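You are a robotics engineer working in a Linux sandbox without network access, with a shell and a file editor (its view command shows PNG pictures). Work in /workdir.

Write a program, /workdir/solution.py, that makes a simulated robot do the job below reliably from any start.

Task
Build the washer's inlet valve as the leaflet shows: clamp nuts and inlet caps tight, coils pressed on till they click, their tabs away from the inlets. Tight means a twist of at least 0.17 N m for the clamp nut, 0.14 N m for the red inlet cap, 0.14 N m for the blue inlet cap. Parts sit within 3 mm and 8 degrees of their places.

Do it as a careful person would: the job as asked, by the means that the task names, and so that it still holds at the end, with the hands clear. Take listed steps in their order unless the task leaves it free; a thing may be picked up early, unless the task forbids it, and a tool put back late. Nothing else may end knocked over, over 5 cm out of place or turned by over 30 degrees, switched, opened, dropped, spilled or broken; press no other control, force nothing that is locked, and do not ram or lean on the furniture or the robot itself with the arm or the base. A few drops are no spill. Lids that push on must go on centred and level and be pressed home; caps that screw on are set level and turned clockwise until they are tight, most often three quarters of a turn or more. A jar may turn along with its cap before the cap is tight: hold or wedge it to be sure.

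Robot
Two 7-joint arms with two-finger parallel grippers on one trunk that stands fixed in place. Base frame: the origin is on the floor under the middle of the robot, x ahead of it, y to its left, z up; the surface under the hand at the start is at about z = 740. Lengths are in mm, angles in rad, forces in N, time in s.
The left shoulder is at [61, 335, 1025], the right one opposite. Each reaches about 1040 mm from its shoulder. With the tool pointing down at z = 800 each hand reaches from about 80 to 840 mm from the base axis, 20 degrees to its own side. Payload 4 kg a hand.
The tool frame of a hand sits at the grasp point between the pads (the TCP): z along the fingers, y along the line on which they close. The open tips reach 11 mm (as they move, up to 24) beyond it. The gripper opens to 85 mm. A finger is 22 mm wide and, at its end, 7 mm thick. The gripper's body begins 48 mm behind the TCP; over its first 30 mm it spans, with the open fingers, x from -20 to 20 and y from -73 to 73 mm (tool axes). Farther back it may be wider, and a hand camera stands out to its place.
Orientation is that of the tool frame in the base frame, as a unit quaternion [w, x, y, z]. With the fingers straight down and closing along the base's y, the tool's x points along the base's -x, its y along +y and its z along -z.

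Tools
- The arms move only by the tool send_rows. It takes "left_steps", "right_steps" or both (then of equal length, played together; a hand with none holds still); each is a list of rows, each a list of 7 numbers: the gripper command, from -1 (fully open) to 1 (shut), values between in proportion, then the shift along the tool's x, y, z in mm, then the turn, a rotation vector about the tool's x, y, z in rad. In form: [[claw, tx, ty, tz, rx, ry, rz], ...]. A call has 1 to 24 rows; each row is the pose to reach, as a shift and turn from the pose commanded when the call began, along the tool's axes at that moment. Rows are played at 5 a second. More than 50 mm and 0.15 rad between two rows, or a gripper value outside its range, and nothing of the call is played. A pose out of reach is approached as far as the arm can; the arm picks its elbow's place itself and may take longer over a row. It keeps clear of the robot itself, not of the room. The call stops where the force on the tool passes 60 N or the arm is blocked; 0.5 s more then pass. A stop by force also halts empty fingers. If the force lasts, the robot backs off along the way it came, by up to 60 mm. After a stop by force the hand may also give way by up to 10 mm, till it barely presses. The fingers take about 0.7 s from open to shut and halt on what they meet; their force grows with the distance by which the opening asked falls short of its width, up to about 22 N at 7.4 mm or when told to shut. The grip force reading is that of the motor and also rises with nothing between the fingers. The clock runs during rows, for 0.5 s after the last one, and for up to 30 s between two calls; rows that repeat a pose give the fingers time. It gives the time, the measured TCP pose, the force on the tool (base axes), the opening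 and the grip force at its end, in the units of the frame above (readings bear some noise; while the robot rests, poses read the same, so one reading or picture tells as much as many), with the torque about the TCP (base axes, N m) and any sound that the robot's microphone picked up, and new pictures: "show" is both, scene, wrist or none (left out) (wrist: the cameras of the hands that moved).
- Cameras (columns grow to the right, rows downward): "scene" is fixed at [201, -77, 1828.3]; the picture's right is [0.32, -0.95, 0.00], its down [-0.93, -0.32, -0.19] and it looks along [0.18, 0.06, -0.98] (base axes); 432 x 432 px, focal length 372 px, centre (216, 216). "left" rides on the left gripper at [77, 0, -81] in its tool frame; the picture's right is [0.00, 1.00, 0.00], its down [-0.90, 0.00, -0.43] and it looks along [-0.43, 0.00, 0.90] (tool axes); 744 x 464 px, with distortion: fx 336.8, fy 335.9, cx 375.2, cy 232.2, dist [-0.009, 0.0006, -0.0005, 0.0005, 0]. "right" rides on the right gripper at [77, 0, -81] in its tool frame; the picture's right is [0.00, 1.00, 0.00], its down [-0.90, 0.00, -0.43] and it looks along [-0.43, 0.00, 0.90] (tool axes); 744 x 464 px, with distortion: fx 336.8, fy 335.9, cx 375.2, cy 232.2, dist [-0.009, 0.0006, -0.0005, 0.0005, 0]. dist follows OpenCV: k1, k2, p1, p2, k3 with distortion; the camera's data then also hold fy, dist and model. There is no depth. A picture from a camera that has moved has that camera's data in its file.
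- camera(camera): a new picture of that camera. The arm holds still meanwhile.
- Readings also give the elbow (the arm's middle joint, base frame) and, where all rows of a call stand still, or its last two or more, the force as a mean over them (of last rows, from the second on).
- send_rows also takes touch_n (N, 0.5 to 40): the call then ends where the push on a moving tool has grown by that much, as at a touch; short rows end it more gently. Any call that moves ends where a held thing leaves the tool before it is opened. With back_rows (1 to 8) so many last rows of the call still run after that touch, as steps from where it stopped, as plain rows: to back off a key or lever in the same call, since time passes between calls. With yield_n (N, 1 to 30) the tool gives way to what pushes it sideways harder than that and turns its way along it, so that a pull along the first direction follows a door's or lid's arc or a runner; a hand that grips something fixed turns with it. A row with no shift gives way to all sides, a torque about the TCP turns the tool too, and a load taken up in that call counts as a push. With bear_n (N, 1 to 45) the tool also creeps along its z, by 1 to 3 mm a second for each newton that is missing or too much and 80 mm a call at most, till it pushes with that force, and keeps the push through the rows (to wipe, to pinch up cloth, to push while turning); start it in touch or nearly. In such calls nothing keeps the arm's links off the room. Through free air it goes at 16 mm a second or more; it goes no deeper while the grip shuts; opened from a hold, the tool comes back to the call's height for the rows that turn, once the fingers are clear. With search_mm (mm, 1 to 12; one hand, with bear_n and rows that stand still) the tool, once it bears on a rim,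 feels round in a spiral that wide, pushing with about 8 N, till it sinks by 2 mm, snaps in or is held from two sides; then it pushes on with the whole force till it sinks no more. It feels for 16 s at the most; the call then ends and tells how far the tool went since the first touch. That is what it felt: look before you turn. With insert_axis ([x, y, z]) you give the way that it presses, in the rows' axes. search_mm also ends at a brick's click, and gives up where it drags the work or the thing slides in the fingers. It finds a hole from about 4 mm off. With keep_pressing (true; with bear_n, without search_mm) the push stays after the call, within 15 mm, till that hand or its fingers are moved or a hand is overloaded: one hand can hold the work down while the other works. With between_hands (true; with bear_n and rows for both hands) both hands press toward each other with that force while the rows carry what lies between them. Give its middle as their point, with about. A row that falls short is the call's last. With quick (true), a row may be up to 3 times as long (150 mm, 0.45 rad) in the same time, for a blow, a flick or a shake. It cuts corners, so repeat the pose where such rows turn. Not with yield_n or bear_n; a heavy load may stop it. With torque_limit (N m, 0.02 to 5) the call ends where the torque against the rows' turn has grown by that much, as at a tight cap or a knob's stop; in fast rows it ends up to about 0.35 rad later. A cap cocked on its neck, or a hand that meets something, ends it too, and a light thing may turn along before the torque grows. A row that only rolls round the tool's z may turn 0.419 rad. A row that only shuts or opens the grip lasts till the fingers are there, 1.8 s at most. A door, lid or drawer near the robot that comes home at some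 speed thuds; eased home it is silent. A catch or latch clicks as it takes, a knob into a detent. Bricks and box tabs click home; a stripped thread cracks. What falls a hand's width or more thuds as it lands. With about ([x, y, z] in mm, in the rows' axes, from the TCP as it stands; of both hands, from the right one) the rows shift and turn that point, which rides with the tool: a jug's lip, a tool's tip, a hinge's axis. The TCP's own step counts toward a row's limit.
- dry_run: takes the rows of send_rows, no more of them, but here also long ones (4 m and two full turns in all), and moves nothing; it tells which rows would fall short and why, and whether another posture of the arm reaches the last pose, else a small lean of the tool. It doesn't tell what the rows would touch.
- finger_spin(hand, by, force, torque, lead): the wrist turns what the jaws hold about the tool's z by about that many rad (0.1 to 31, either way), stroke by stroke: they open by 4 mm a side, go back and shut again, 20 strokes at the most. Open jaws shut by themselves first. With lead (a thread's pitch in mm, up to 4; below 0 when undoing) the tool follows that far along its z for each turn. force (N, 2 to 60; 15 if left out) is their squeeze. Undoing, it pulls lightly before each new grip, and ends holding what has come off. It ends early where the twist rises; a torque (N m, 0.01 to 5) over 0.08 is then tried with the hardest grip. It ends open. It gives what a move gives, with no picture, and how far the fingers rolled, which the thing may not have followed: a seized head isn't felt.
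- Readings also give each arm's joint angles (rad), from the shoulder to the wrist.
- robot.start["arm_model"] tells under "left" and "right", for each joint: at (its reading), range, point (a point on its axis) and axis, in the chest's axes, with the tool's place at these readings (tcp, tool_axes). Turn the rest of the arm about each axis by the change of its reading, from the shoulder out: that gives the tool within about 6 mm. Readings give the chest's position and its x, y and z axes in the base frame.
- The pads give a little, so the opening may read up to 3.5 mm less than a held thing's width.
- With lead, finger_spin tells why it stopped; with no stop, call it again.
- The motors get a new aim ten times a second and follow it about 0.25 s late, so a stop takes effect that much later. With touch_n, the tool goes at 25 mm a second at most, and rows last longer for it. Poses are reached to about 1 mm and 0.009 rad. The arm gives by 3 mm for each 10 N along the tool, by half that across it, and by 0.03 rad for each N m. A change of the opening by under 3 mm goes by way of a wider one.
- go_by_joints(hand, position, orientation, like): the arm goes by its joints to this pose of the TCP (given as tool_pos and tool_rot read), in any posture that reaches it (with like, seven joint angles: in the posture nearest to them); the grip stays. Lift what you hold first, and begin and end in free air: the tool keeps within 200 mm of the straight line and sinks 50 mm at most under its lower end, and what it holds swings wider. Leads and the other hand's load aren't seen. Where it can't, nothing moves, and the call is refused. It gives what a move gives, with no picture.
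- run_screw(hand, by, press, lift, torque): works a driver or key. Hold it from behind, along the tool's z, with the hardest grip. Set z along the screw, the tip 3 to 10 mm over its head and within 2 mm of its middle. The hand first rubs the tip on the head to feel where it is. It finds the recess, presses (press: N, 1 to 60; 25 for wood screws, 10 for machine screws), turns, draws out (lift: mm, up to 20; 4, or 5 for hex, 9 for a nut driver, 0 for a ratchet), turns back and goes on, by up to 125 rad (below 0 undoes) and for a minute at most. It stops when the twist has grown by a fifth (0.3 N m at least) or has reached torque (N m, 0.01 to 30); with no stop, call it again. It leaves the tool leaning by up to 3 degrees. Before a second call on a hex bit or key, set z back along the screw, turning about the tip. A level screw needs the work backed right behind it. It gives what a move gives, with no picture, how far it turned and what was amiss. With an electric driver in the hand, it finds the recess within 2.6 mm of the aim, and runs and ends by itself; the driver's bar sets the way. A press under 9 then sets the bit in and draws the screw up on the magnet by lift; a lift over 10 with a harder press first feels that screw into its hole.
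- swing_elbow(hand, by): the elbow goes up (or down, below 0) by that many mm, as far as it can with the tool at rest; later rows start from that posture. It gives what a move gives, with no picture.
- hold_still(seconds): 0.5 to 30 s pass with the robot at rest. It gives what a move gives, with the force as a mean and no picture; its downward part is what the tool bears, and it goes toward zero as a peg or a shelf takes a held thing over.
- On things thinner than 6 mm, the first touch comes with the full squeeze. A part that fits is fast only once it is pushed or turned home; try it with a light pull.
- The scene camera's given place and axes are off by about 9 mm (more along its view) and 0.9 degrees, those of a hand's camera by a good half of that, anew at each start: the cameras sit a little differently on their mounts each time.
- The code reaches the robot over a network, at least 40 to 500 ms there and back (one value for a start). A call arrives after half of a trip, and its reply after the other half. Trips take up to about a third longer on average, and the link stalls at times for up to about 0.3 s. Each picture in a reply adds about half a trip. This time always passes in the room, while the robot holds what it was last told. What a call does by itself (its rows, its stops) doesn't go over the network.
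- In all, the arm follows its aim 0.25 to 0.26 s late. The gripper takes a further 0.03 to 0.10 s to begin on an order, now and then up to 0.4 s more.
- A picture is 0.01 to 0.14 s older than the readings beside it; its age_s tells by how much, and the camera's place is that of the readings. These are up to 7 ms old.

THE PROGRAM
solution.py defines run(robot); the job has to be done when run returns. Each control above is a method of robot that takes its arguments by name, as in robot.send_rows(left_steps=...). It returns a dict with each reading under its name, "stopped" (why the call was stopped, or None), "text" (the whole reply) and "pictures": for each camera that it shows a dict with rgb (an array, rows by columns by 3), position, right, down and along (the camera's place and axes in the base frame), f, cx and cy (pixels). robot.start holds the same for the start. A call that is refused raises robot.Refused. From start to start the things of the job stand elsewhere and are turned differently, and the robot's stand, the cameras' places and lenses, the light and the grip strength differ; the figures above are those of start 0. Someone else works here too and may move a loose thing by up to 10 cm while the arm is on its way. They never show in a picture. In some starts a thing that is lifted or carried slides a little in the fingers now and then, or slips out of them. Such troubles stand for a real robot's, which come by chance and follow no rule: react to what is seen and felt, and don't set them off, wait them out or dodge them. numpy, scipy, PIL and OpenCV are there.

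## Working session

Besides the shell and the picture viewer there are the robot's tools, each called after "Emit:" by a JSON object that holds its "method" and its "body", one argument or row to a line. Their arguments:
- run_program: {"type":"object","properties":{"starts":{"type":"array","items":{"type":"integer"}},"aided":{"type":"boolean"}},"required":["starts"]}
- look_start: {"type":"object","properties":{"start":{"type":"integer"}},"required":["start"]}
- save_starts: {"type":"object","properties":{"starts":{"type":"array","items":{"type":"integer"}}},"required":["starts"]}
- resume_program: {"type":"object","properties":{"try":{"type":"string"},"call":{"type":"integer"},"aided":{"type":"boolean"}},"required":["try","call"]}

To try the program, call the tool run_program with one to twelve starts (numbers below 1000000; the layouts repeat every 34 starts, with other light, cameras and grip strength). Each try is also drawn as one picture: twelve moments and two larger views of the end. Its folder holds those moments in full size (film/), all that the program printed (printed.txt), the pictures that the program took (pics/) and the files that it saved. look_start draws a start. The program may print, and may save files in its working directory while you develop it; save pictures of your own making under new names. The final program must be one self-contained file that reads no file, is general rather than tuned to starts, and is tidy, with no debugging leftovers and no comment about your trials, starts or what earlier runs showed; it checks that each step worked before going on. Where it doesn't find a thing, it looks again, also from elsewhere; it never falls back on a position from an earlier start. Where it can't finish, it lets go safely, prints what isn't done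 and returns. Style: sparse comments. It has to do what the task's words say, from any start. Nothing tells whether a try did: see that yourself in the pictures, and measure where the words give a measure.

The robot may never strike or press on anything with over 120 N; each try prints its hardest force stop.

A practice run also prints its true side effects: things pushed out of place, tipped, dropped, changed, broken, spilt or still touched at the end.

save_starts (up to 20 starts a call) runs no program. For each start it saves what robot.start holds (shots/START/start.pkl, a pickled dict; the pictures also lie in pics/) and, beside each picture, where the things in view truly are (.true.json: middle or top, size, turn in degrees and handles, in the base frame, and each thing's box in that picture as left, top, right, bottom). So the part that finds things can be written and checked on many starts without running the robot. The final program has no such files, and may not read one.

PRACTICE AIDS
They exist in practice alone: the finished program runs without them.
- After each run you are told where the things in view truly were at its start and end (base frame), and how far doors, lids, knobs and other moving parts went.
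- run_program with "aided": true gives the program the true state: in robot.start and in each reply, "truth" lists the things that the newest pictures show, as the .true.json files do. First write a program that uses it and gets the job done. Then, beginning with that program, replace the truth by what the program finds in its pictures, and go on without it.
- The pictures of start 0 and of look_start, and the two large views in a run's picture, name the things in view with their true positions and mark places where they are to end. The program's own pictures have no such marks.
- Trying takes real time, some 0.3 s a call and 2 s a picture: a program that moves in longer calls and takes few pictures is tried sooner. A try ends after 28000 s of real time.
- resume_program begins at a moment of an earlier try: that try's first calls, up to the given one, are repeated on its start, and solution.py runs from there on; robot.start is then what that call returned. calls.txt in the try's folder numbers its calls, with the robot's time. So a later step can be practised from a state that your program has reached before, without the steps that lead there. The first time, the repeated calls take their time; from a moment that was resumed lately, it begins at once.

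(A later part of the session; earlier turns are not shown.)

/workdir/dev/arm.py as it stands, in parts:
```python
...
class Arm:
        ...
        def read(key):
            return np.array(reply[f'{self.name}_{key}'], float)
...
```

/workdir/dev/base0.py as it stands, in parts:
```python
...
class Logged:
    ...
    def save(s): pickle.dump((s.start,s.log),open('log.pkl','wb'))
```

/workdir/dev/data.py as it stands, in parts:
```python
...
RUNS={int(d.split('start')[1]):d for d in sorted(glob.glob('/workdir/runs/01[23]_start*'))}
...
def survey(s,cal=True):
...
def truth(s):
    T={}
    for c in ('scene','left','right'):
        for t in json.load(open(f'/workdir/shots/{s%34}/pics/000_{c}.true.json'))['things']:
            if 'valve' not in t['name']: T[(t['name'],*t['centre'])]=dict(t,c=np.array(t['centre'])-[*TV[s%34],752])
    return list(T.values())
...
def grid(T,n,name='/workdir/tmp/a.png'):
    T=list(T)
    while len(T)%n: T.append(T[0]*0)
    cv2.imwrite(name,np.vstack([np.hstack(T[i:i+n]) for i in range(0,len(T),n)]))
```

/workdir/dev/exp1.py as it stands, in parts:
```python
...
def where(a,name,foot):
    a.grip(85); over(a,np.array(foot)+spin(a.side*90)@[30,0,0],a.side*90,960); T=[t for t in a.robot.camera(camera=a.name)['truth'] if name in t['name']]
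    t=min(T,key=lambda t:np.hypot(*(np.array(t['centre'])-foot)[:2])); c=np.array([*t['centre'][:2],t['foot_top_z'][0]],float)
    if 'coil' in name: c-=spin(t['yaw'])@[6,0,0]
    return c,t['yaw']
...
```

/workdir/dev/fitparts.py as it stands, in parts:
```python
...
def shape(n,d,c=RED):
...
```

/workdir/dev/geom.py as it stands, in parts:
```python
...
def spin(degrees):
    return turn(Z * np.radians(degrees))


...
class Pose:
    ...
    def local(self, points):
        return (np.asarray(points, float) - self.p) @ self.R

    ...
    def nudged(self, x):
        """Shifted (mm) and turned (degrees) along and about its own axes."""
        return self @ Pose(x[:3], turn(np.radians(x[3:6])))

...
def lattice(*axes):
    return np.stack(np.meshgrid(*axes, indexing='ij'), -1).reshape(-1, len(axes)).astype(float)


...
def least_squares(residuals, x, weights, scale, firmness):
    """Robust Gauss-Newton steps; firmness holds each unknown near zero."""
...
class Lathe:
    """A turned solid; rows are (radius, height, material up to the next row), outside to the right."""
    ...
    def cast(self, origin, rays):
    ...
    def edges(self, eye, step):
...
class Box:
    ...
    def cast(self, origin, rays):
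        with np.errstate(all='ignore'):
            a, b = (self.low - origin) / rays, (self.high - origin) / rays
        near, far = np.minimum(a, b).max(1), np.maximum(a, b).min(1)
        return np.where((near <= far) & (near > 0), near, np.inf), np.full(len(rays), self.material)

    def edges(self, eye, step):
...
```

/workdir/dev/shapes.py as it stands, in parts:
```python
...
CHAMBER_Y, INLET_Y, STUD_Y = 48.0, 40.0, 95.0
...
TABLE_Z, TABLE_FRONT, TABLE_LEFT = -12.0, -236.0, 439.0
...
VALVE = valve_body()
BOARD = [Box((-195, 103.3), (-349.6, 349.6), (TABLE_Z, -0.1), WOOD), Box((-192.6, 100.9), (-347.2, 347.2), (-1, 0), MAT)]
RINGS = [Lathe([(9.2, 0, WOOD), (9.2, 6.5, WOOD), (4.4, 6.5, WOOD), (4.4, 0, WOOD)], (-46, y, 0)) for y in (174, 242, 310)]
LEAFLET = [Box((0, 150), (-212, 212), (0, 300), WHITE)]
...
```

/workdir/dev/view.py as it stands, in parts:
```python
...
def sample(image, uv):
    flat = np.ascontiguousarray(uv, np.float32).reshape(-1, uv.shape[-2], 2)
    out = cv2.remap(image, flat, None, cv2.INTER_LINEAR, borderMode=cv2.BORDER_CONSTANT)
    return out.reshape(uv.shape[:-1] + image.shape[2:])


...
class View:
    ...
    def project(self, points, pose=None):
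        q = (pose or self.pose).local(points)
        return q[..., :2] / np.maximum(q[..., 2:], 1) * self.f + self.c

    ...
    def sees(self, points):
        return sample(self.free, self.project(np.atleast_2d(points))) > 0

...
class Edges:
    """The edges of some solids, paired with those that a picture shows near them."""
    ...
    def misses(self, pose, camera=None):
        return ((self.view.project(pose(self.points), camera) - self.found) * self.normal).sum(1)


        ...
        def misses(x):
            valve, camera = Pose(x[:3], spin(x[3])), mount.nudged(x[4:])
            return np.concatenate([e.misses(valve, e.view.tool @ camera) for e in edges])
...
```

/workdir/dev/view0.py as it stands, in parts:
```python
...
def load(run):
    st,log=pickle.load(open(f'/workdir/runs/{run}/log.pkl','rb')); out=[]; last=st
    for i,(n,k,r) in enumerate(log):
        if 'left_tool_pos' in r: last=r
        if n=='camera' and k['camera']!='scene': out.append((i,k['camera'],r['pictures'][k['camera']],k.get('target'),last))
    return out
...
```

```bash
cd /workdir/dev; cat exp1.py fitparts.py; ls /workdir /workdir/start0 /workdir/start0/pics /workdir/runs; cat /workdir/shots/0/pics/000_scene.true.json | head -c 2500
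```

```text
from arm import *  #DEV
import pickle
np.set_printoptions(precision=1,suppress=True,linewidth=200)
V=Pose((536,60,752))
def say(tag,a,r):
    extra={k:v for k,v in r.items() if not k.startswith(('left','right')) and not k.startswith(('chest','stopped')) and k not in('text','pictures','truth','time','stopped')}
    print(tag,'tcp',V.local(a.pose.p),'F',a.force,'gap',a.gap,r.get(a.name+'_gripper_force'),(r['stopped'] or '')[15:70],str(extra)[:400] if extra else '')
def over(a,p,yaw,z=880):
    a.go(Pose([*a.pose.p[:2],max(z,a.pose.p[2])],a.pose.R),step=30)
    a.go(Pose([*p[:2],z],facing(yaw)))
def fine(a,p,yaw,step=10):
    a.go(Pose(p,facing(yaw)),step=step); a.go(Pose(p,facing(yaw)))
def where(a,name,foot):
    a.grip(85); over(a,np.array(foot)+spin(a.side*90)@[30,0,0],a.side*90,960); T=[t for t in a.robot.camera(camera=a.name)['truth'] if name in t['name']]
    t=min(T,key=lambda t:np.hypot(*(np.array(t['centre'])-foot)[:2])); c=np.array([*t['centre'][:2],t['foot_top_z'][0]],float)
    if 'coil' in name: c-=spin(t['yaw'])@[6,0,0]
    return c,t['yaw']
def pick(a,foot,width,tipz,yaw,name=None):
    if name: foot,_=where(a,name,foot)
    foot=np.array(foot,float); a.grip(width+16)
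    over(a,foot,yaw); h=tipz+tip_reach(width)
    fine(a,foot+[0,0,h+20],yaw,20); fine(a,foot+[0,0,h],yaw,5); r=a.grip(0); say('picked',a,r)
    off=facing(yaw).T@(foot-a.pose.p); off[1]=0
    a.go(a.pose.moved([0,0,30]),step=10)
    return off
def put(a,off,seat,yaw,above,**kw):
    seat=V(seat); p=seat-facing(yaw)@off; over(a,p,yaw,max(880,p[2]+above+25)); fine(a,p+[0,0,above],yaw)
    r=a.go(a.pose.moved([0,0,-above-4]),step=1.5,touch_n=3); say('touch foot z %.1f'%(a.pose(off)[2]-752),a,r)
    if kw:
        r=a.play([a.pose]*6,**kw); say('bear foot z %.1f'%(a.pose(off)[2]-752),a,r)
def leave(a,more=8):
    r=a.grip(a.gap+more); r=a.go(a.pose.moved([0,0,45]),step=10)
def snap(a,target=(24,0,50),yaw=180,pitch=25,d=170):
    a.grip(85); R=facing(yaw,pitch); c=V(target)-R@CAMERA.axis*d; p=c-R@CAMERA.p
    a.go(Pose([*a.pose.p[:2],880],a.pose.R)); a.go(Pose(p,R)); r=a.robot.camera(camera=a.name)
    for t in r['truth']:
        c=V.local(t['centre'])
        if abs(c[0])<64 and abs(c[1])<120 and 'plunger' not in t['name'] and 'diaph' not in t['name']: print('   ',t['name'],c,t['tilt'],np.array(t['foot_top_z'])-752)
    a.go(Pose([*a.pose.p[:2],880],facing(yaw)))
def screw(a,off,lead,torque,by=25):
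    for i in range(4):
        r=a.note(a.robot.finger_spin(hand=a.name,by=by,force=15,torque=torque,lead=lead)); say('spin foot z %.1f'%(a.pose(off)[2]-752),a,r); print('     ',a.joints,r['time'],r[a.name+'_torque'],r['stopped'])
        a.claw=1-2*a.gap/85
        if r['stopped']: break
    print(r['text'][-500:])
def run(robot):
    L,R=Arm(robot,'left'),Arm(robot,'right')
    L.go(Pose([400,380,1050],facing(90)))
    off=pick(R,(323,-306,740),25,9,-90); put(R,off,(24.1,95,62),-180,14,bear_n=6); screw(R,off,1.0,0.25); leave(R)
    off=pick(R,(633,-4,752),25,9,-90); put(R,off,(24.1,-95,62),-180,14,bear_n=6,search_mm=2); screw(R,off,1.0,0.35); leave(R)
    snap(R,yaw=-60)
    for yaw,foot,y in ((96,(518,-149,752),48),(-122,(415,-332,740),0),(-108,(545,-256,752),-48)):
        c=np.array(foot)-spin(yaw+90)@[6,0,0]; yaw=(yaw-90)%360-360; far=-180
        if yaw<-340: yaw=-174; far=0
        off=pick(R,c,29,8,yaw); put(R,off,(24.1,y,80),far,12,bear_n=5,**(dict(search_mm=2) if y else {}))
        for f in (5,8,15,25):
            r=R.play([R.pose]*(12 if f==5 else 5),bear_n=f); say('press %d foot z %.1f'%(f,R.pose(off)[2]-752),R,r)
        r=R.go(R.pose.moved([0,0,10]),step=1,touch_n=30); say('pull foot z %.1f'%(R.pose(off)[2]-752),R,r)
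        r=R.play([R.pose]*8,bear_n=20); say('press foot z %.1f'%(R.pose(off)[2]-752),R,r)
        leave(R,6)
    snap(R,yaw=-60)
    for foot,y in (((446,-160,752),40),((533,-206,752),-40)):
        off=pick(R,foot,7,15,-90); put(R,off,(-33.9,y,34),-180+180*0,16,bear_n=6,**(dict(search_mm=2))); r=R.play([R.pose]*8,bear_n=15); say('press foot z %.1f'%(R.pose(off)[2]-752),R,r); leave(R)
    for name,foot,y in (('red inlet',(591,-171,752),40),('blue inlet',(346,-116,752),-40)):
        off=pick(R,foot,34,18,-90); put(R,off,(-33.9,y,36),-180,26,bear_n=6); screw(R,off,2.0,0.22,6); leave(R,2)
    snap(R,yaw=-60)
from calib import *
import json,collections
np.set_printoptions(precision=2,suppress=True,linewidth=200)
DIM={'diaphragm':dict(r=12.,h=11.,ro=9.3,ri=5.2,H=12.,f=6.),'plunger':dict(r=4.,h=23.8,rt=2.8,H=25.),
'guide':dict(r=16.5,h=11.,rt=6.3,H=44.,ri=13.,d=8.),'nut':dict(rb=7.,h=10.,r=12.5,H=20.,ri=3.3),
'coil':dict(r=14.5,H=26.,ri=7.,tx=20.,ty=7.5,z0=14.,z1=25.,sx=27.,s0=16.,s1=23.,sy=4.),'screen':dict(rb=8.3,h=11.,r=11.5,h2=13.,rs=3.5,H=25.),'cap':dict(r=17.2,H=33.,ri=14.)}
def shape(n,d,c=RED):
    d=type('D',(),d)
    if n=='diaphragm': return [Lathe([(0,0,BLACK),(d.r,0,BLACK),(d.r,d.h,BLACK),(d.ro,d.h,WHITE),(d.ro,d.H,WHITE),(d.ri,d.H,BLACK),(d.ri,d.f,STEEL),(0,d.f,0)])]
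    if n=='plunger': return [Lathe([(0,0,STEEL),(d.r,0,STEEL),(d.r,d.h,STEEL),(d.rt,d.H,STEEL),(0,d.H,0)])]
    if n=='guide': return [Lathe([(0,d.d,CREAM),(d.ri,d.d,CREAM),(d.ri,0,CREAM),(d.r,0,CREAM),(d.r,d.h,CREAM),(d.rt,d.h,CREAM),(d.rt,d.H,CREAM),(0,d.H,0)])]
    if n=='nut': return [Lathe([(d.ri,0,BRASS),(d.rb,0,BRASS),(d.rb,d.h,BRASS),(d.r,d.h,BRASS),(d.r,d.H,BRASS),(d.ri,d.H,BLACK),(d.ri,0,0)])]
    if n=='screen': return [Lathe([(0,0,STEEL),(d.rb,0,STEEL),(d.rb,d.h,YELLOW),(d.r,d.h,YELLOW),(d.r,d.h2,YELLOW),(d.rs,d.h2,YELLOW),(d.rs,d.H,YELLOW),(0,d.H,0)])]
    if n=='cap': return [Lathe([(0,28,c),(d.ri,28,c),(d.ri,0,c),(d.r,0,c),(d.r,d.H,c),(0,d.H,0)])]
    if n=='coil': return [Lathe([(d.ri,0,STEEL),(d.r,0,c),(d.r,d.H,STEEL),(d.ri,d.H,c),(d.ri,0,0)]),Box((13,d.tx),(-d.ty,d.ty),(d.z0,d.z1),c)]+[Box((d.tx,d.sx),(k*d.sy-.4,k*d.sy+.4),(d.s0,d.s1),BRASS) for k in (1,-1)]
def icp(S,pose,V,reaches,free):
    for reach in reaches:
        C=[]
        for v in V:
            P,T,st=outline(S,pose.local(v.pose.p),2.); C.append((v,P,*v.match(pose(P),T@pose.R.T,reach),st))
        res=lambda x: np.concatenate([((v.project(pose.nudged(x*free)(P))-q)*n).sum(1) for v,P,q,n,w,s in C])
        w=np.concatenate([c[4]*(.4+.6*c[5]) for c in C]); x,r=gn(res,np.zeros(6),w,reach/3); pose=pose.nudged(x*free)
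    return pose,(w*np.exp(-r*r/1.)).sum(),C
def data():
    cal=pickle.load(open('cal.pkl','rb')); G=collections.OrderedDict()
    for run in ('006_start19','006_start4','006_start1','006_start6'):
        for i,h,pic,t,l in load(run):
            if t is None or 'plate' in t['name']: continue
            v=View(pic); b,x=cal[run,h]; v.pose=v.given.moved(-b).nudged(x[4:]); G.setdefault((run,t['name'],t['tilt']),(t,[]))[1].append(v)
    return G
if __name__=='__main__':
    G=data(); PO={}
    for key,(t,V) in G.items():
        n=t['name'].split()[-1]; col={'red':RED,'green':GREEN,'blue':BLUE}.get(t['name'].split()[0],RED); S=shape(n,DIM[n],col); c=np.array(t['centre'],float); tilt=t['tilt']
        if n=='cap':
            if key[0]=='006_start6': c=np.array([683,-202,757.]); tilt=90; col=BLUE
            else: c=np.array([519,-218,768.]); tilt=0
        best=[]
        for a in (range(0,360,20) if 5<tilt<175 else [0]):
          R=spin(a)@turn(Y*np.radians(tilt))
          for roll in (range(0,360,30) if n=='coil' else [0]):
            RR=R@spin(roll); p=Pose(c,RR)@Pose((-6 if n=='coil' else 0,0,-DIM[n]['H']/2))
            p,s,_=icp(S,p,V,(8,3) if n=='coil' and tilt else (10,6,4,2),np.array([1,1,1,tilt>0,tilt>0,n=='coil'])); best.append((s,p))
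        best.sort(key=lambda x:-x[0])
        best=[icp(S,p,V,(4,3,2,2),np.array([1,1,1,tilt>0,tilt>0,n=='coil']))[1::-1] for s,p in best[:4]]; s,p=max(best,key=lambda x:x[0])
        PO[key]=(n,col,p); print(key,round(s),p([0,0,DIM[n]['H']/2])-c,round(angle(p.axis,Z)),flush=True)
    pickle.dump(PO,open('po.pkl','wb'))
    T=[]
    for key,(t,V) in G.items():
        n,col,p=PO[key]
        for v in V[:2]: T.append(draw(v,p(outline(shape(n,DIM[n],col),p.local(v.pose.p),2.5)[0]),p([0,0,DIM[n]['H']/2]),max(DIM[n]['H']*.7,19)+(8 if n=='coil' else 0),200))
    grid(T,8,'../tmp/a.png')
/workdir:
dev
pics
runs
shots
solution.py
start0
tmp

/workdir/runs:
003_start0
004_start0
005_start0
006_start1
006_start19
006_start4
006_start6
007_start0
008_start11
009_start11
010_start11
011_start11
012_start11
012_start17
013_start1
013_start16
013_start19
013_start2
013_start21
013_start25
013_start28
013_start33
013_start4
013_start6
013_start7
013_start8

/workdir/start0:
pics

/workdir/start0/pics:
000_left.json
000_left.png
000_right.json
000_right.png
000_scene.json
000_scene.png
{"time_s": 0.0, "things": [{"name": "rubber diaphragm", "centre": [456.0, 376.0, 746.0], "size": [24.0, 24.0, 12.0], "yaw": -55.0, "tilt": 0, "foot_top_z": [740.0, 752.0], "box": [103, 154, 111, 162]}, {"name": "steel plunger", "centre": [447.0, 326.0, 752.0], "size": [8.0, 8.0, 25.0], "yaw": 0.0, "tilt": 0, "foot_top_z": [740.0, 765.0]}, {"name": "plunger guide", "centre": [448.0, 281.0, 774.0], "size": [33.0, 33.0, 44.0], "yaw": -110.0, "tilt": 0, "foot_top_z": [752.0, 796.0], "box": [128, 163, 138, 175]}, {"name": "steel plunger", "centre": [441.0, 90.0, 764.0], "size": [8.0, 8.0, 25.0], "yaw": -115.0, "tilt": 0, "foot_top_z": [752.0, 777.0]}, {"name": "plunger guide", "centre": [542.0, 338.0, 762.0],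 "size": [33.0, 33.0, 44.0], "yaw": -122.0, "tilt": 0, "foot_top_z": [740.0, 784.0]}, {"name": "rubber diaphragm", "centre": [626.0, 109.0, 758.0], "size": [24.0, 24.0, 12.0], "yaw": -52.0, "tilt": 0, "foot_top_z": [752.0, 764.0], "box": [203, 129, 211, 138]}, {"name": "steel plunger", "centre": [659.0, 199.0, 752.0], "size": [8.0, 8.0, 25.0], "yaw": 114.0, "tilt": 0, "foot_top_z": [740.0, 765.0]}, {"name": "plunger guide", "centre": [320.0, 104.0, 767.0], "size": [33.0, 33.0, 44.0], "yaw": -109.0, "tilt": 25, "foot_top_z": [738.0, 796.0], "box": [170, 220, 182, 231]}, {"name": "retainer plate", "centre": [390.0, -40.0, 758.0], "size": [216.0, 41.0, 12.0], "yaw": -90.0, "tilt": 0, "foot_top_z": [752.0, 764.0], "box": [192, 202, 267, 239]}, {"name": "filter screen", "centre": [663.0, -340.0, 752.0], "size": [23.0, 23.0, 25.0], "yaw": 78.0, "tilt": 0, "foot_top_z": [740.0, 765.0]}, {"name": "filter screen", "centre": [636.0, -136.0, 764.0], "size": [23.0, 23.0, 25.0], "yaw": -44.0, "tilt": 0, "foot_top_z": [752.0, 777.0], "box": [281, 150, 289, 158]}, {"name": "red solenoid coil", "centre": [400.0, -424.0, 753.0], "size": [30.0, 42.0, 27.0], "yaw": 176.0, "tilt": 90, "foot_top_z": [733.0, 773.0], "box": [351, 251, 364, 267]}, {"name": "green solenoid coil", "centre": [330.0, -415.0, 753.0], "size": [30.0, 42.0, 27.0], "yaw": -167.0, "tilt": 0, "foot_top_z": [740.0, 767.0], "box": [339, 276, 353, 287]}, {"name": "blue solenoid coil", "centre": [323.0, -324.0, 753.0], "size": [30.0, 42.0, 27.0], "yaw": -105.0, "tilt": 0, "foot_top_z": [740.0, 767.0], "box": [309, 267, 322, 281]}, {"name": "clamp nut", "centre": [547.0, -305.0, 762.0], "size": [25.0, 25.0, 20.0], "yaw": 113.0, "tilt": 0, "foot_top_z": [752.0, 772.0], "box": [327, 196, 336, 202]}, {"name": "red i
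```

View /workdir/start0/pics/000_left.png

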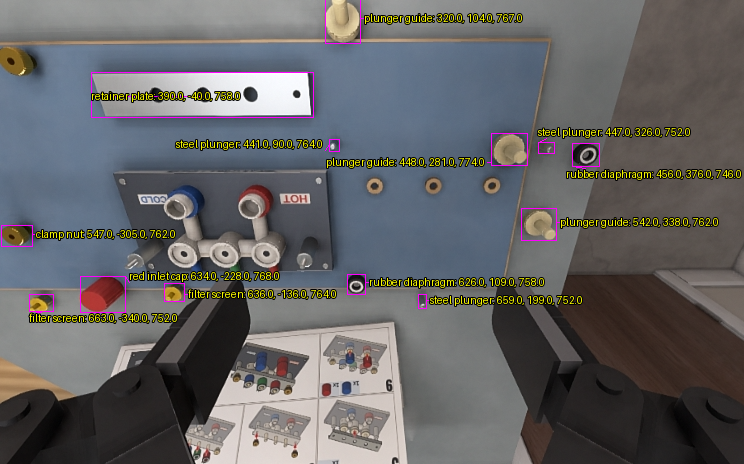

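```bash
cd /workdir/dev; cat > /tmp/t.py <<'E'
from data import *
S=survey(19)
T=[v.rgb[...,::-1] for v in S['right'][2][5:11]]
grid(T,2)
import collections
C=collections.defaultdict(list)
for s in range(34):
    T=truth(s); 
    for t in T:
        C[t['name']].append(t['tilt'])
    print(s,len(T),end='; ')
print()
for k,v in C.items(): print(k,len(v),sorted(collections.Counter(v).items()))
E
python3 -c "exec(open('/tmp/t.py').read())"
```

```text
0 16; 1 16; 2 16; 3 16; 4 16; 5 16; 6 16; 7 16; 8 16; 9 16; 10 16; 11 16; 12 16; 13 16; 14 16; 15 16; 16 16; 17 16; 18 16; 19 16; 20 16; 21 16; 22 16; 23 16; 24 16; 25 16; 26 16; 27 16; 28 16; 29 16; 30 16; 31 16; 32 16; 33 16; 
rubber diaphragm 101 [(0, 90), (40, 4), (48, 1), (49, 1), (50, 1), (53, 1), (90, 3)]
steel plunger 102 [(0, 100), (90, 2)]
plunger guide 101 [(0, 82), (22, 1), (24, 2), (25, 6), (26, 2), (28, 1), (107, 7)]
retainer plate 34 [(0, 31), (18, 3)]
filter screen 68 [(0, 65), (77, 3)]
red solenoid coil 34 [(0, 28), (25, 2), (90, 4)]
green solenoid coil 34 [(0, 23), (26, 1), (30, 2), (35, 1), (36, 1), (72, 1), (90, 5)]
blue solenoid coil 34 [(0, 29), (90, 5)]
clamp nut 34 [(0, 29), (7, 1), (90, 3), (180, 1)]
red inlet cap 2 [(0, 2)]
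```

View /workdir/tmp/a.png

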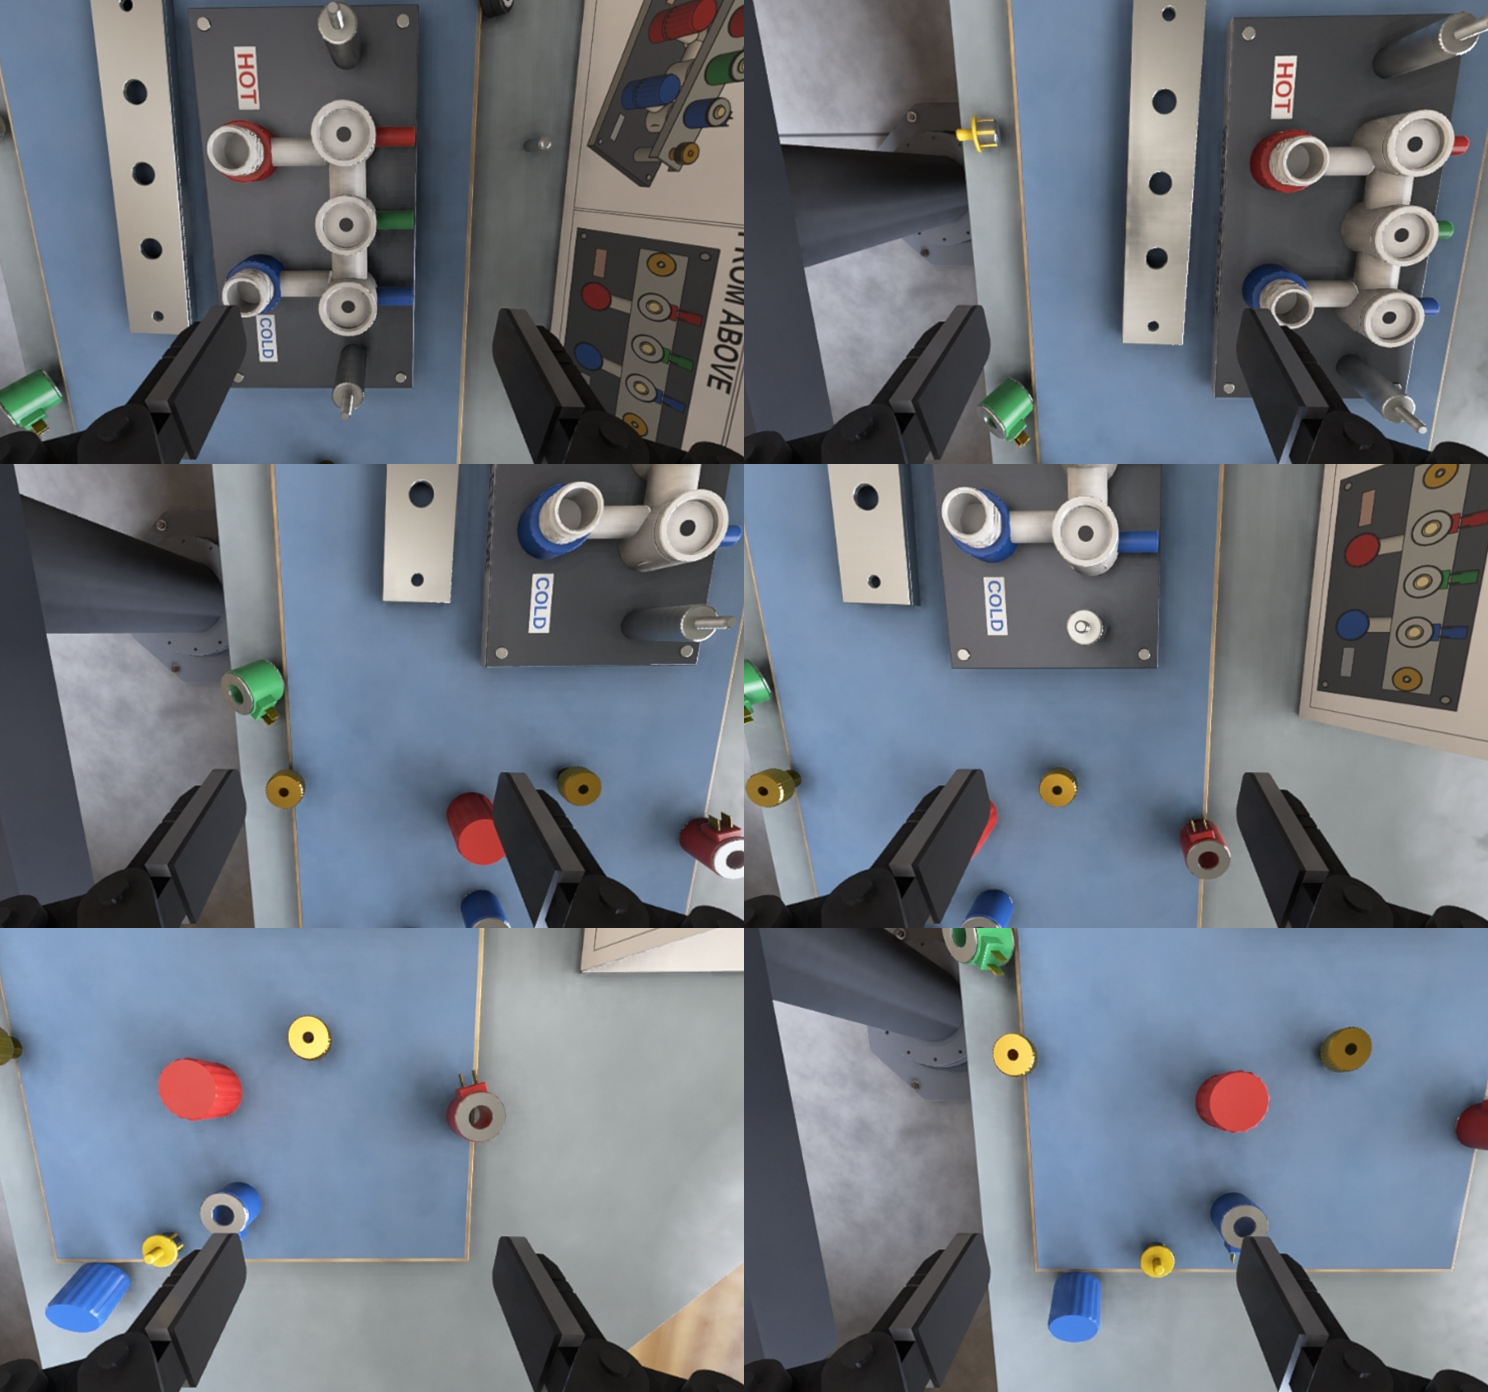

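```bash
cd /workdir/dev; cat > parts.py <<'E'
from shapes import *  #DEV


# ---------------------------------------------------------------- parts

class Kind:
    """A sort of loose part. Its frame has the origin in the middle of its foot and z up, as it is fitted."""

    def __init__(self, name, count, colour, solids, turned=True):
        self.name, self.count, self.colour, self.solids, self.turned = name, count, colour, solids, turned
        self.skin = np.vstack([solid.edges(1e3 * X, 3)[0] for solid in solids])
        self.height = self.skin[:, 2].max()
        self.middle = self.height / 2 * Z
        self.radius = np.linalg.norm(self.skin - self.middle, axis=1).max()


def coil(name, colour):
    body = Lathe([(6.8, 0, STEEL), (13.6, 0, colour), (14.7, 1, colour), (14.7, 24.9, colour), (13.6, 25.9, STEEL),
                  (6.8, 25.9, colour), (6.8, 0, colour)])
    spades = [Box((19, 26.8), (y - 0.4, y + 0.4), (14.5, 20.8), BRASS) for y in (-4, 4)]
    return Kind(name, 1, colour, [body, Box((12.8, 19), (-7.1, 7.1), (13.3, 23.3), colour), *spades], False)


def cap(name, colour):
    return Kind(name, 1, colour, [Lathe([(0, 28, colour), (14.6, 28, colour), (14.6, 0, colour), (17.2, 0, colour),
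                                         (17.2, 32, colour), (0, 32, colour)])])


def plate():
    holes = [Lathe([(r, 12.05, SLATE), (0, 12.05, SLATE)], (0, y, 0))
             for y, r in ((0, 7), (CHAMBER_Y, 7), (-CHAMBER_Y, 7), (STUD_Y, 3.5), (-STUD_Y, 3.5))]
    flanges = [Box((side * 18, side * 20.4), (-108, 108), (0, 9), STEEL) for side in (1, -1)]
    return Kind('retainer plate', 1, STEEL, [Box((-20.4, 20.4), (-108, 108), (9, 12), STEEL), *flanges, *holes], False)


DIAPHRAGM = Kind('diaphragm', 3, BLACK, [Lathe([(0, 0, BLACK), (11.8, 0, BLACK), (11.8, 11.1, BLACK), (9.2, 11.1, WHITE),
                                                (5.8, 11.1, BLACK), (5.8, 5, SLATE), (0, 5, SLATE)])])
PLUNGER = Kind('plunger', 3, STEEL, [Lathe([(0, 0, STEEL), (3.9, 0, STEEL), (3.9, 25, STEEL), (0, 25, STEEL)])])
GUIDE = Kind('plunger guide', 3, CREAM, [Lathe([(0, 8.8, CREAM), (13.4, 8.8, CREAM), (13.4, 0, CREAM), (16.4, 0, CREAM),
                                                (16.4, 11.2, CREAM), (6.5, 11.2, CREAM), (6.5, 43.3, CREAM), (0, 43.3, CREAM)])])
NUT = Kind('clamp nut', 2, BRASS, [Lathe([(3.2, 0, BRASS), (6.9, 0, BRASS), (6.9, 10.2, BRASS), (12.4, 10.2, BRASS),
                                          (12.4, 19.5, BRASS), (3.2, 19.5, BLACK), (3.2, 0, BLACK)])])
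SCREEN = Kind('filter screen', 2, YELLOW, [Lathe([(0, 0, YELLOW), (8.8, 0, STEEL), (8.8, 10.9, YELLOW), (11.4, 10.9, YELLOW),
                                                  (11.4, 12.8, YELLOW), (3.4, 12.8, YELLOW), (3.4, 24, YELLOW), (0, 24, YELLOW)])])
PLATE = plate()
RED_COIL, GREEN_COIL, BLUE_COIL = coil('red coil', RED), coil('green coil', GREEN), coil('blue coil', BLUE)
RED_CAP, BLUE_CAP = cap('red inlet cap', RED), cap('blue inlet cap', BLUE)
KINDS = [PLATE, GREEN_COIL, RED_CAP, RED_COIL, BLUE_CAP, BLUE_COIL, GUIDE, SCREEN, NUT, DIAPHRAGM, PLUNGER]
E
cat > bg.py <<'E'
from data import *
from parts import *
def on_table(p):
    x,y=p[...,0],p[...,1]
    return (x>TABLE_FRONT)&(y<TABLE_LEFT)&(x<330)&(y-0.93*x>-655)&(y>-520)
def backdrop(view,leaflet):
    w,h=view.size[0]//2,view.size[1]//2
    rays=view.rays(lattice(np.arange(h),np.arange(w))[:,::-1]*2+.5); eye=view.pose.p
    depth=(TABLE_Z-eye[2])/np.minimum(rays[:,2],-1e-3)
    label=np.where(on_table(eye+depth[:,None]*rays),TABLE,WHITE)
    for solids,pose,box in ((BOARD,Pose(),BOARD[0]),(RINGS,Pose(),Box((-56,-36),(164,320),(0,7),0)),(VALVE,Pose(),Box((-65,65),(-120,120),(0,71),0)),(LEAFLET,leaflet,LEAFLET[0])):
        o,d=pose.local(eye),rays@pose.R
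        idx=np.flatnonzero(np.isfinite(box.cast(o,d)[0]))
        if len(idx):
            t,m=cast(solids,o,d[idx]); hit=t<depth[idx]; label[idx[hit]]=m[hit]; depth[idx[hit]]=t[hit]
    return label.reshape(h,w).astype(np.uint8)
if __name__=='__main__':
    LF=pickle.load(open('leaf.pkl','rb')); print(type(LF),list(LF.items())[:1])
    for s in RUNS:
        S=survey(s); out=[]
        for h in S:
            for v in S[h][2][5:13:3]:
                lf=LF[s]; lf=lf if isinstance(lf,Pose) else lf[0]
                t=time.time(); L=backdrop(v,lf); t=time.time()-t
                im=cv2.resize(v.rgb,L.shape[::-1],interpolation=cv2.INTER_AREA); fr=v.free[::2,::2]>0
                m,tb=[np.median(im[(L==k)&fr],0) for k in (MAT,TABLE)]
                out.append('%s %s %s'%(m.astype(int),tb.astype(int),np.log(tb/m)))
        print(s,'%.2f'%t,out[1],out[2],out[4],sep=' | ')
E
python3 bg.py
```

```text
<class 'dict'> [(11, <geom.Pose object at 0x7f7412e87ad0>)]
11 | 0.06 | [ 89 100 111] [117 113 105] [ 0.27  0.12 -0.06] | [104 116 130] [133 130 123] [ 0.25  0.11 -0.06] | [ 99 109 122] [118 115 109] [ 0.18  0.05 -0.11]
17 | 0.06 | [108 127 142] [131 134 125] [ 0.19  0.05 -0.13] | [ 98 116 130] [124 127 121] [ 0.24  0.09 -0.07] | [126 150 170] [136 139 130] [ 0.08 -0.08 -0.27]
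1 | 0.06 | [105 120 134] [133 132 124] [ 0.24  0.1  -0.08] | [100 114 128] [126 126 119] [ 0.23  0.1  -0.07] | [ 90 108 120] [116 118 110] [ 0.25  0.09 -0.09]
16 | 0.06 | [ 95 116 135] [116 124 122] [ 0.2   0.07 -0.1 ] | [ 91 111 128] [114 120 117] [ 0.23  0.08 -0.09] | [139 169 199] [161 168 165] [ 0.15 -0.01 -0.19]
19 | 0.06 | [ 98 108 121] [118 113 105] [ 0.19  0.05 -0.14] | [103 113 126] [134 128 118] [ 0.26  0.12 -0.07] | [112 133 159] [134 137 135] [ 0.18  0.03 -0.16]
2 | 0.05 | [119 141 158] [153 157 147] [ 0.25  0.11 -0.07] | [119 140 156] [154 158 150] [ 0.26  0.12 -0.04] | [109 126 144] [137 137 130] [ 0.23  0.08 -0.1 ]
21 | 0.05 | [122 141 164] [153 155 149] [ 0.23  0.09 -0.1 ] | [130 151 175] [167 169 163] [ 0.25  0.11 -0.07] | [133 154 183] [156 156 155] [ 0.16  0.01 -0.17]
25 | 0.05 | [107 128 147] [140 144 138] [ 0.27  0.12 -0.06] | [ 97 115 132] [124 129 126] [ 0.25  0.11 -0.05] | [108 130 149] [141 148 141] [ 0.27  0.13 -0.06]
28 | 0.08 | [141 163 184] [191 193 184] [0.3  0.17 0.  ] | [134 154 173] [168 167 159] [ 0.23  0.08 -0.08] | [110 127 148] [134 135 131] [ 0.2   0.06 -0.12]
33 | 0.06 | [100 111 116] [123 119 104] [ 0.21  0.07 -0.11] | [ 95 107 113] [126 125 112] [ 0.28  0.16 -0.01] | [132 147 157] [171 168 149] [ 0.26  0.13 -0.05]
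4 | 0.06 | [128 145 162] [170 167 154] [ 0.28  0.14 -0.05] | [140 157 175] [176 172 160] [ 0.23  0.09 -0.09] | [109 122 136] [138 137 125] [ 0.24  0.12 -0.08]
6 | 0.06 | [107 123 138] [133 131 122] [ 0.22  0.06 -0.12] | [ 96 110 123] [123 123 116] [ 0.25  0.11 -0.06] | [ 98 112 125] [130 129 120] [ 0.28  0.14 -0.04]
7 | 0.06 | [ 89 103 118] [115 116 111] [ 0.26  0.12 -0.06] | [ 87 103 118] [119 122 118] [0.31 0.17 0.  ] | [ 98 113 129] [110 110 104] [ 0.12 -0.03 -0.22]
8 | 0.06 | [128 145 158] [163 159 144] [ 0.24  0.09 -0.09] | [126 142 156] [154 152 141] [ 0.2   0.07 -0.1 ] | [137 154 165] [149 143 126] [ 0.08 -0.07 -0.27]
```

```bash
cd /workdir/dev; cat > clues.py <<'E'
from view import *  #DEV
from parts import *  #DEV


# ---------------------------------------------------------------- what stands out from the table

TONES = np.float32([[1, 1, 1], [1, 0, -1], [-0.5, 1, -0.5]]) / np.float32([[3], [1], [1]])
GROUND_TONE = {MAT: (0.0, -0.29, 0.015), TABLE: (0.08, 0.02, 0.035)}


def on_table(points):
    x, y = points[..., 0], points[..., 1]
    return (x > TABLE_FRONT) & (x < 330) & (y < TABLE_LEFT) & (y > np.maximum(-520, 0.93 * x - 655))


def backdrop(view, things):
    """For every other pixel: the material that the bare table shows there, and whether a thing covers it."""
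    shape = view.size[1] // 2, view.size[0] // 2
    eye, rays = view.pose.p, view.rays(lattice(*map(np.arange, shape))[:, ::-1] * 2 + 0.5)
    depth = (TABLE_Z - eye[2]) / np.minimum(rays[:, 2], -1e-3)
    label = np.where(on_table(eye + depth[:, None] * rays), TABLE, WHITE)
    for solids, pose in things:
        o, d = pose.local(eye), rays @ pose.R
        corners = np.vstack([solid.edges(o, 6)[0] for solid in solids])
        near = np.flatnonzero(Box(*zip(corners.min(0) - 1, corners.max(0) + 1), 0).cast(o, d)[0] < np.inf)
        t, material = cast(solids, o, d[near])
        hit = t < depth[near]
        label[near[hit]], depth[near[hit]] = material[hit], t[hit]
    return label.reshape(shape).astype(np.uint8)


def spread(image, weight, sigma):
    small = cv2.resize(np.dstack([image * weight[..., None], weight]), None, fx=0.25, fy=0.25, interpolation=cv2.INTER_AREA)
    total = sum(share * cv2.GaussianBlur(small, (0, 0), sigma * k / 4) for k, share in ((1, 1), (3, 0.03), (12, 1e-3)))
    total += 1e-5 * small.mean((0, 1))
    return cv2.resize(total[..., :3] / np.maximum(total[..., 3:], 1e-12), image.shape[1::-1])


def lighting(tone, label):
    """The smooth part of a picture's tones: light and colour cast, judged from the bare mat and table."""
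    excess = tone.copy()
    bare = np.zeros(label.shape, np.float32)
    for material, own in GROUND_TONE.items():
        excess[label == material] -= np.float32(own)
        bare[cv2.erode(np.uint8(label == material), np.ones((3, 3), np.uint8)) > 0] = 1
    if bare.sum() < 500:
        return np.broadcast_to(np.median(tone, (0, 1)), tone.shape)
    light = np.median(excess[bare > 0], 0)
    for sigma, tolerance in ((40, (0.3, 0.06, 0.04)), (20, (0.15, 0.05, 0.03)), (10, (0.1, 0.04, 0.025))):
        weight = bare * (np.exp(-0.5 * (((excess - light) / np.float32(tolerance)) ** 2).sum(2)) + 1e-6)
        light = spread(excess, weight, sigma)
    for material in GROUND_TONE:
        own = weight * (label == material)
        if own.sum() > 200:
            light[label == material] = spread(excess, own, 8)[label == material]
    return light
E
cat > /tmp/t.py <<'E'
from data import *
from clues import *
LF=pickle.load(open('leaf.pkl','rb'))
def tones(v,lf):
    L=backdrop(v,[(BOARD,Pose()),(RINGS,Pose()),(VALVE,Pose()),(LEAFLET,lf)])
    L[cv2.erode(v.free,np.ones((3,3)))[::2,::2]==0]=BLACK
    tone=np.log(v.rgb+np.float32(12))@TONES.T
    light=lighting(cv2.resize(tone,L.shape[::-1],interpolation=cv2.INTER_AREA),L)
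    return tone-cv2.resize(np.ascontiguousarray(light),v.size),L
T=[]
for s,h,i in ((28,'left',5),(28,'right',8),(11,'left',9),(7,'right',10),(33,'right',6),(16,'left',7)):
    v=survey(s)[h][2][i]; t=time.time(); a,L=tones(v,LF[s]); print(time.time()-t)
    im=(np.exp(a@np.linalg.inv(TONES).T)*130-12).clip(0,255).astype('uint8')[...,::-1].copy()
    E=cv2.resize(L,v.size,interpolation=0); e=cv2.morphologyEx(np.uint8((E==MAT)+2*(E==TABLE)),cv2.MORPH_GRADIENT,np.ones((2,2)))>0; im[e]=(255,0,255)
    T.append(im)
grid(T,2)
E
python3 -c "exec(open('/tmp/t.py').read())"
```

```text
0.18509292602539062
0.15740537643432617
0.12294864654541016
0.12391829490661621
0.17491888999938965
0.14438867568969727
```

View /workdir/tmp/a.png

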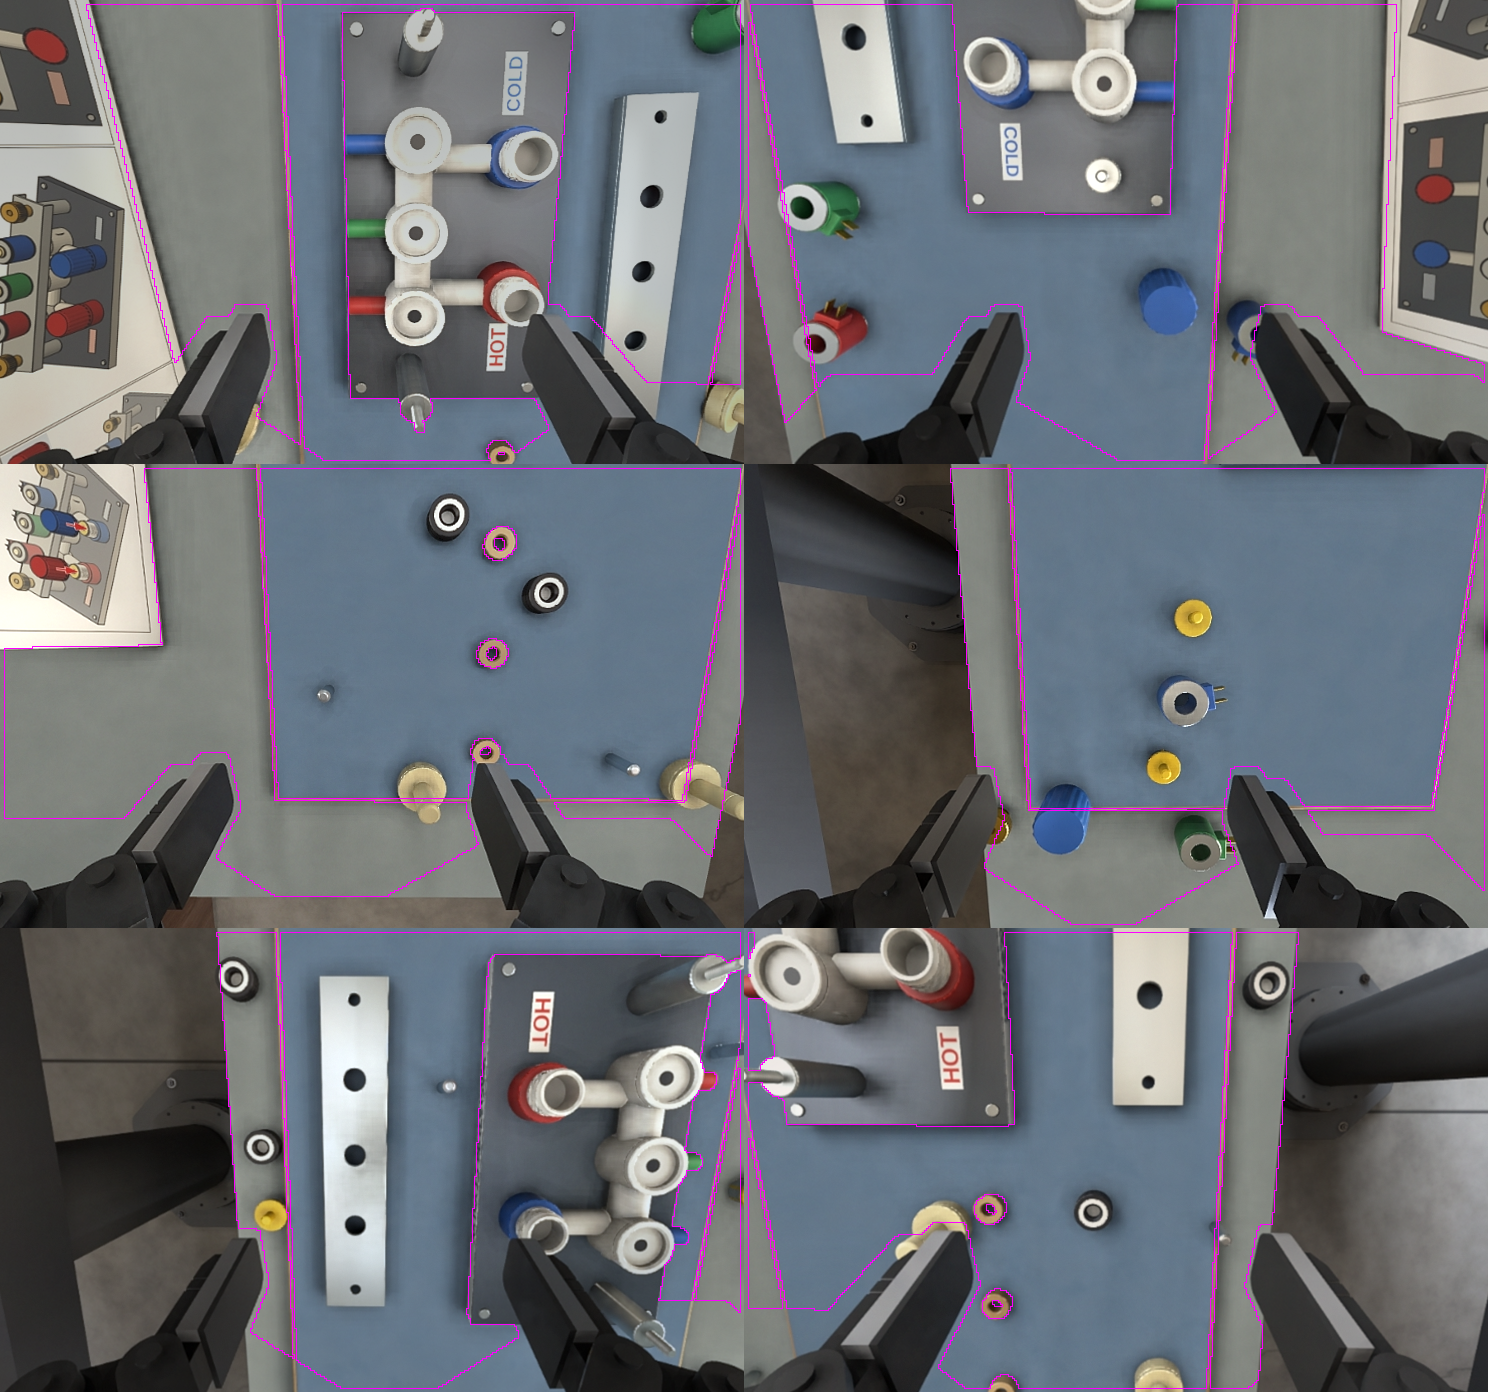

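```bash
cd /workdir/dev; cat >> data.py <<'E'
def kind_of(name):
    import parts as P
    n=name.split()
    if 'coil' in n: return {'red':P.RED_COIL,'green':P.GREEN_COIL,'blue':P.BLUE_COIL}[n[0]]
    if 'cap' in n: return {'red':P.RED_CAP,'blue':P.BLUE_CAP}[n[0]]
    return {'diaphragm':P.DIAPHRAGM,'plunger':P.PLUNGER,'guide':P.GUIDE,'plate':P.PLATE,'nut':P.NUT,'screen':P.SCREEN}[n[-1]]
def true_pose(t):
    k=kind_of(t['name']); R=spin(t['yaw']+(90 if 'coil' in k.name else 90 if 'plate' in k.name else 0))
    return Pose([*t['c'][:2],t['foot_top_z'][0]-752],R)@Pose((-6 if 'coil' in k.name else 0,0,0))
LF=pickle.load(open('/workdir/dev/leaf.pkl','rb'))
E
cat > stats.py <<'E'
from data import *
from clues import *
def tones(v,lf):
    L=backdrop(v,[(BOARD,Pose()),(RINGS,Pose()),(VALVE,Pose()),(LEAFLET,lf)])
    L[cv2.erode(v.free,np.ones((3,3)))[::2,::2]==0]=BLACK
    tone=np.log(v.rgb+np.float32(12))@TONES.T
    light=lighting(cv2.resize(tone,L.shape[::-1],interpolation=cv2.INTER_AREA),L)
    return tone-cv2.resize(np.ascontiguousarray(light),v.size),L
D=[]
for s in RUNS:
    S=survey(s); V=[v for h in S for v in S[h][2][1:]]; A=[tones(v,LF[s]) for v in V]
    for t in truth(s):
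        if t['tilt']: continue
        k=kind_of(t['name']); p=true_pose(t)
        W=[i for i,v in enumerate(V) if v.sees(p(k.skin[::5])).mean()>.9 and np.linalg.norm(v.pose.p-p.p)<330]
        if len(W)<2: print('few',s,k.name,p.p); continue
        p0=p
        for reach in (3,2):
            E=[Edges(V[i],k.solids,p,reach,2.) for i in W]; f=np.array([1,1,0,0,0,not k.turned])
            x=least_squares(lambda x:np.concatenate([e.misses(p.nudged(x*f)) for e in E]),np.zeros(6),np.concatenate([e.weight for e in E]),reach/3,np.ones(6)); p=p.nudged(x*f)
        if np.linalg.norm(p.p-p0.p)>1.5: print('off',s,k.name,p.p-p0.p); continue
        for i in W:
            v=V[i]; u=v.project(p(k.skin)); g=lattice(*[np.arange(a-22,b+22,4 if k is PLATE else 1 if k is PLUNGER else 2) for a,b in zip(u.min(0),u.max(0))]); g=g[sample(v.free,g)>0]
            rays=v.rays(g); m=cast(k.solids,p.local(v.pose.p),rays@p.R)[1]; same=np.ones(len(g),bool)
            for d in ((1,0),(-1,0),(0,1),(0,-1)): same&=cast(k.solids,p.local(v.pose.p),v.rays(g+d)@p.R)[1]==m
            lab=A[i][1][(g[:,1]//2).astype(int),(g[:,0]//2).astype(int)]
            D.append(np.c_[sample(A[i][0],g),m,lab,np.full(len(g),KINDS.index(k)),np.full(len(g),s)][same].astype('f4'))
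np.save('../tmp/tones.npy',np.vstack(D))
E
time python3 stats.py
```

```text
few 11 clamp nut [-213. -366.  -12.]
few 17 diaphragm [-215.  202.  -12.]
few 1 plunger guide [121. 224. -12.]
few 16 plunger [146. 310. -12.]
few 19 plunger guide [123. 206. -12.]
few 2 red coil [ 139.13 -271.25  -12.  ]
few 21 plunger guide [-189.  134.    0.]
few 21 plunger guide [133. 191. -12.]
few 25 plunger guide [121. 363. -12.]
few 25 blue coil [ 134.09 -317.82  -12.  ]
few 28 plunger [150. 205. -12.]
few 28 blue coil [ 129.15 -202.4   -12.  ]
few 28 clamp nut [-214. -363.  -12.]
few 33 plunger guide [-204.  379.  -12.]
few 33 plunger guide [-216.  184.  -12.]
few 6 retainer plate [-160.  -54.    0.]
few 7 plunger [136. 328. -12.]
few 7 red coil [ 146.96 -222.27  -12.  ]
few 7 clamp nut [-220. -360.  -12.]
few 8 diaphragm [-199.  405.  -12.]
few 8 red coil [-213.45 -232.82  -12.  ]
real	0m54.992s
user	0m54.429s
sys	0m0.532s
```

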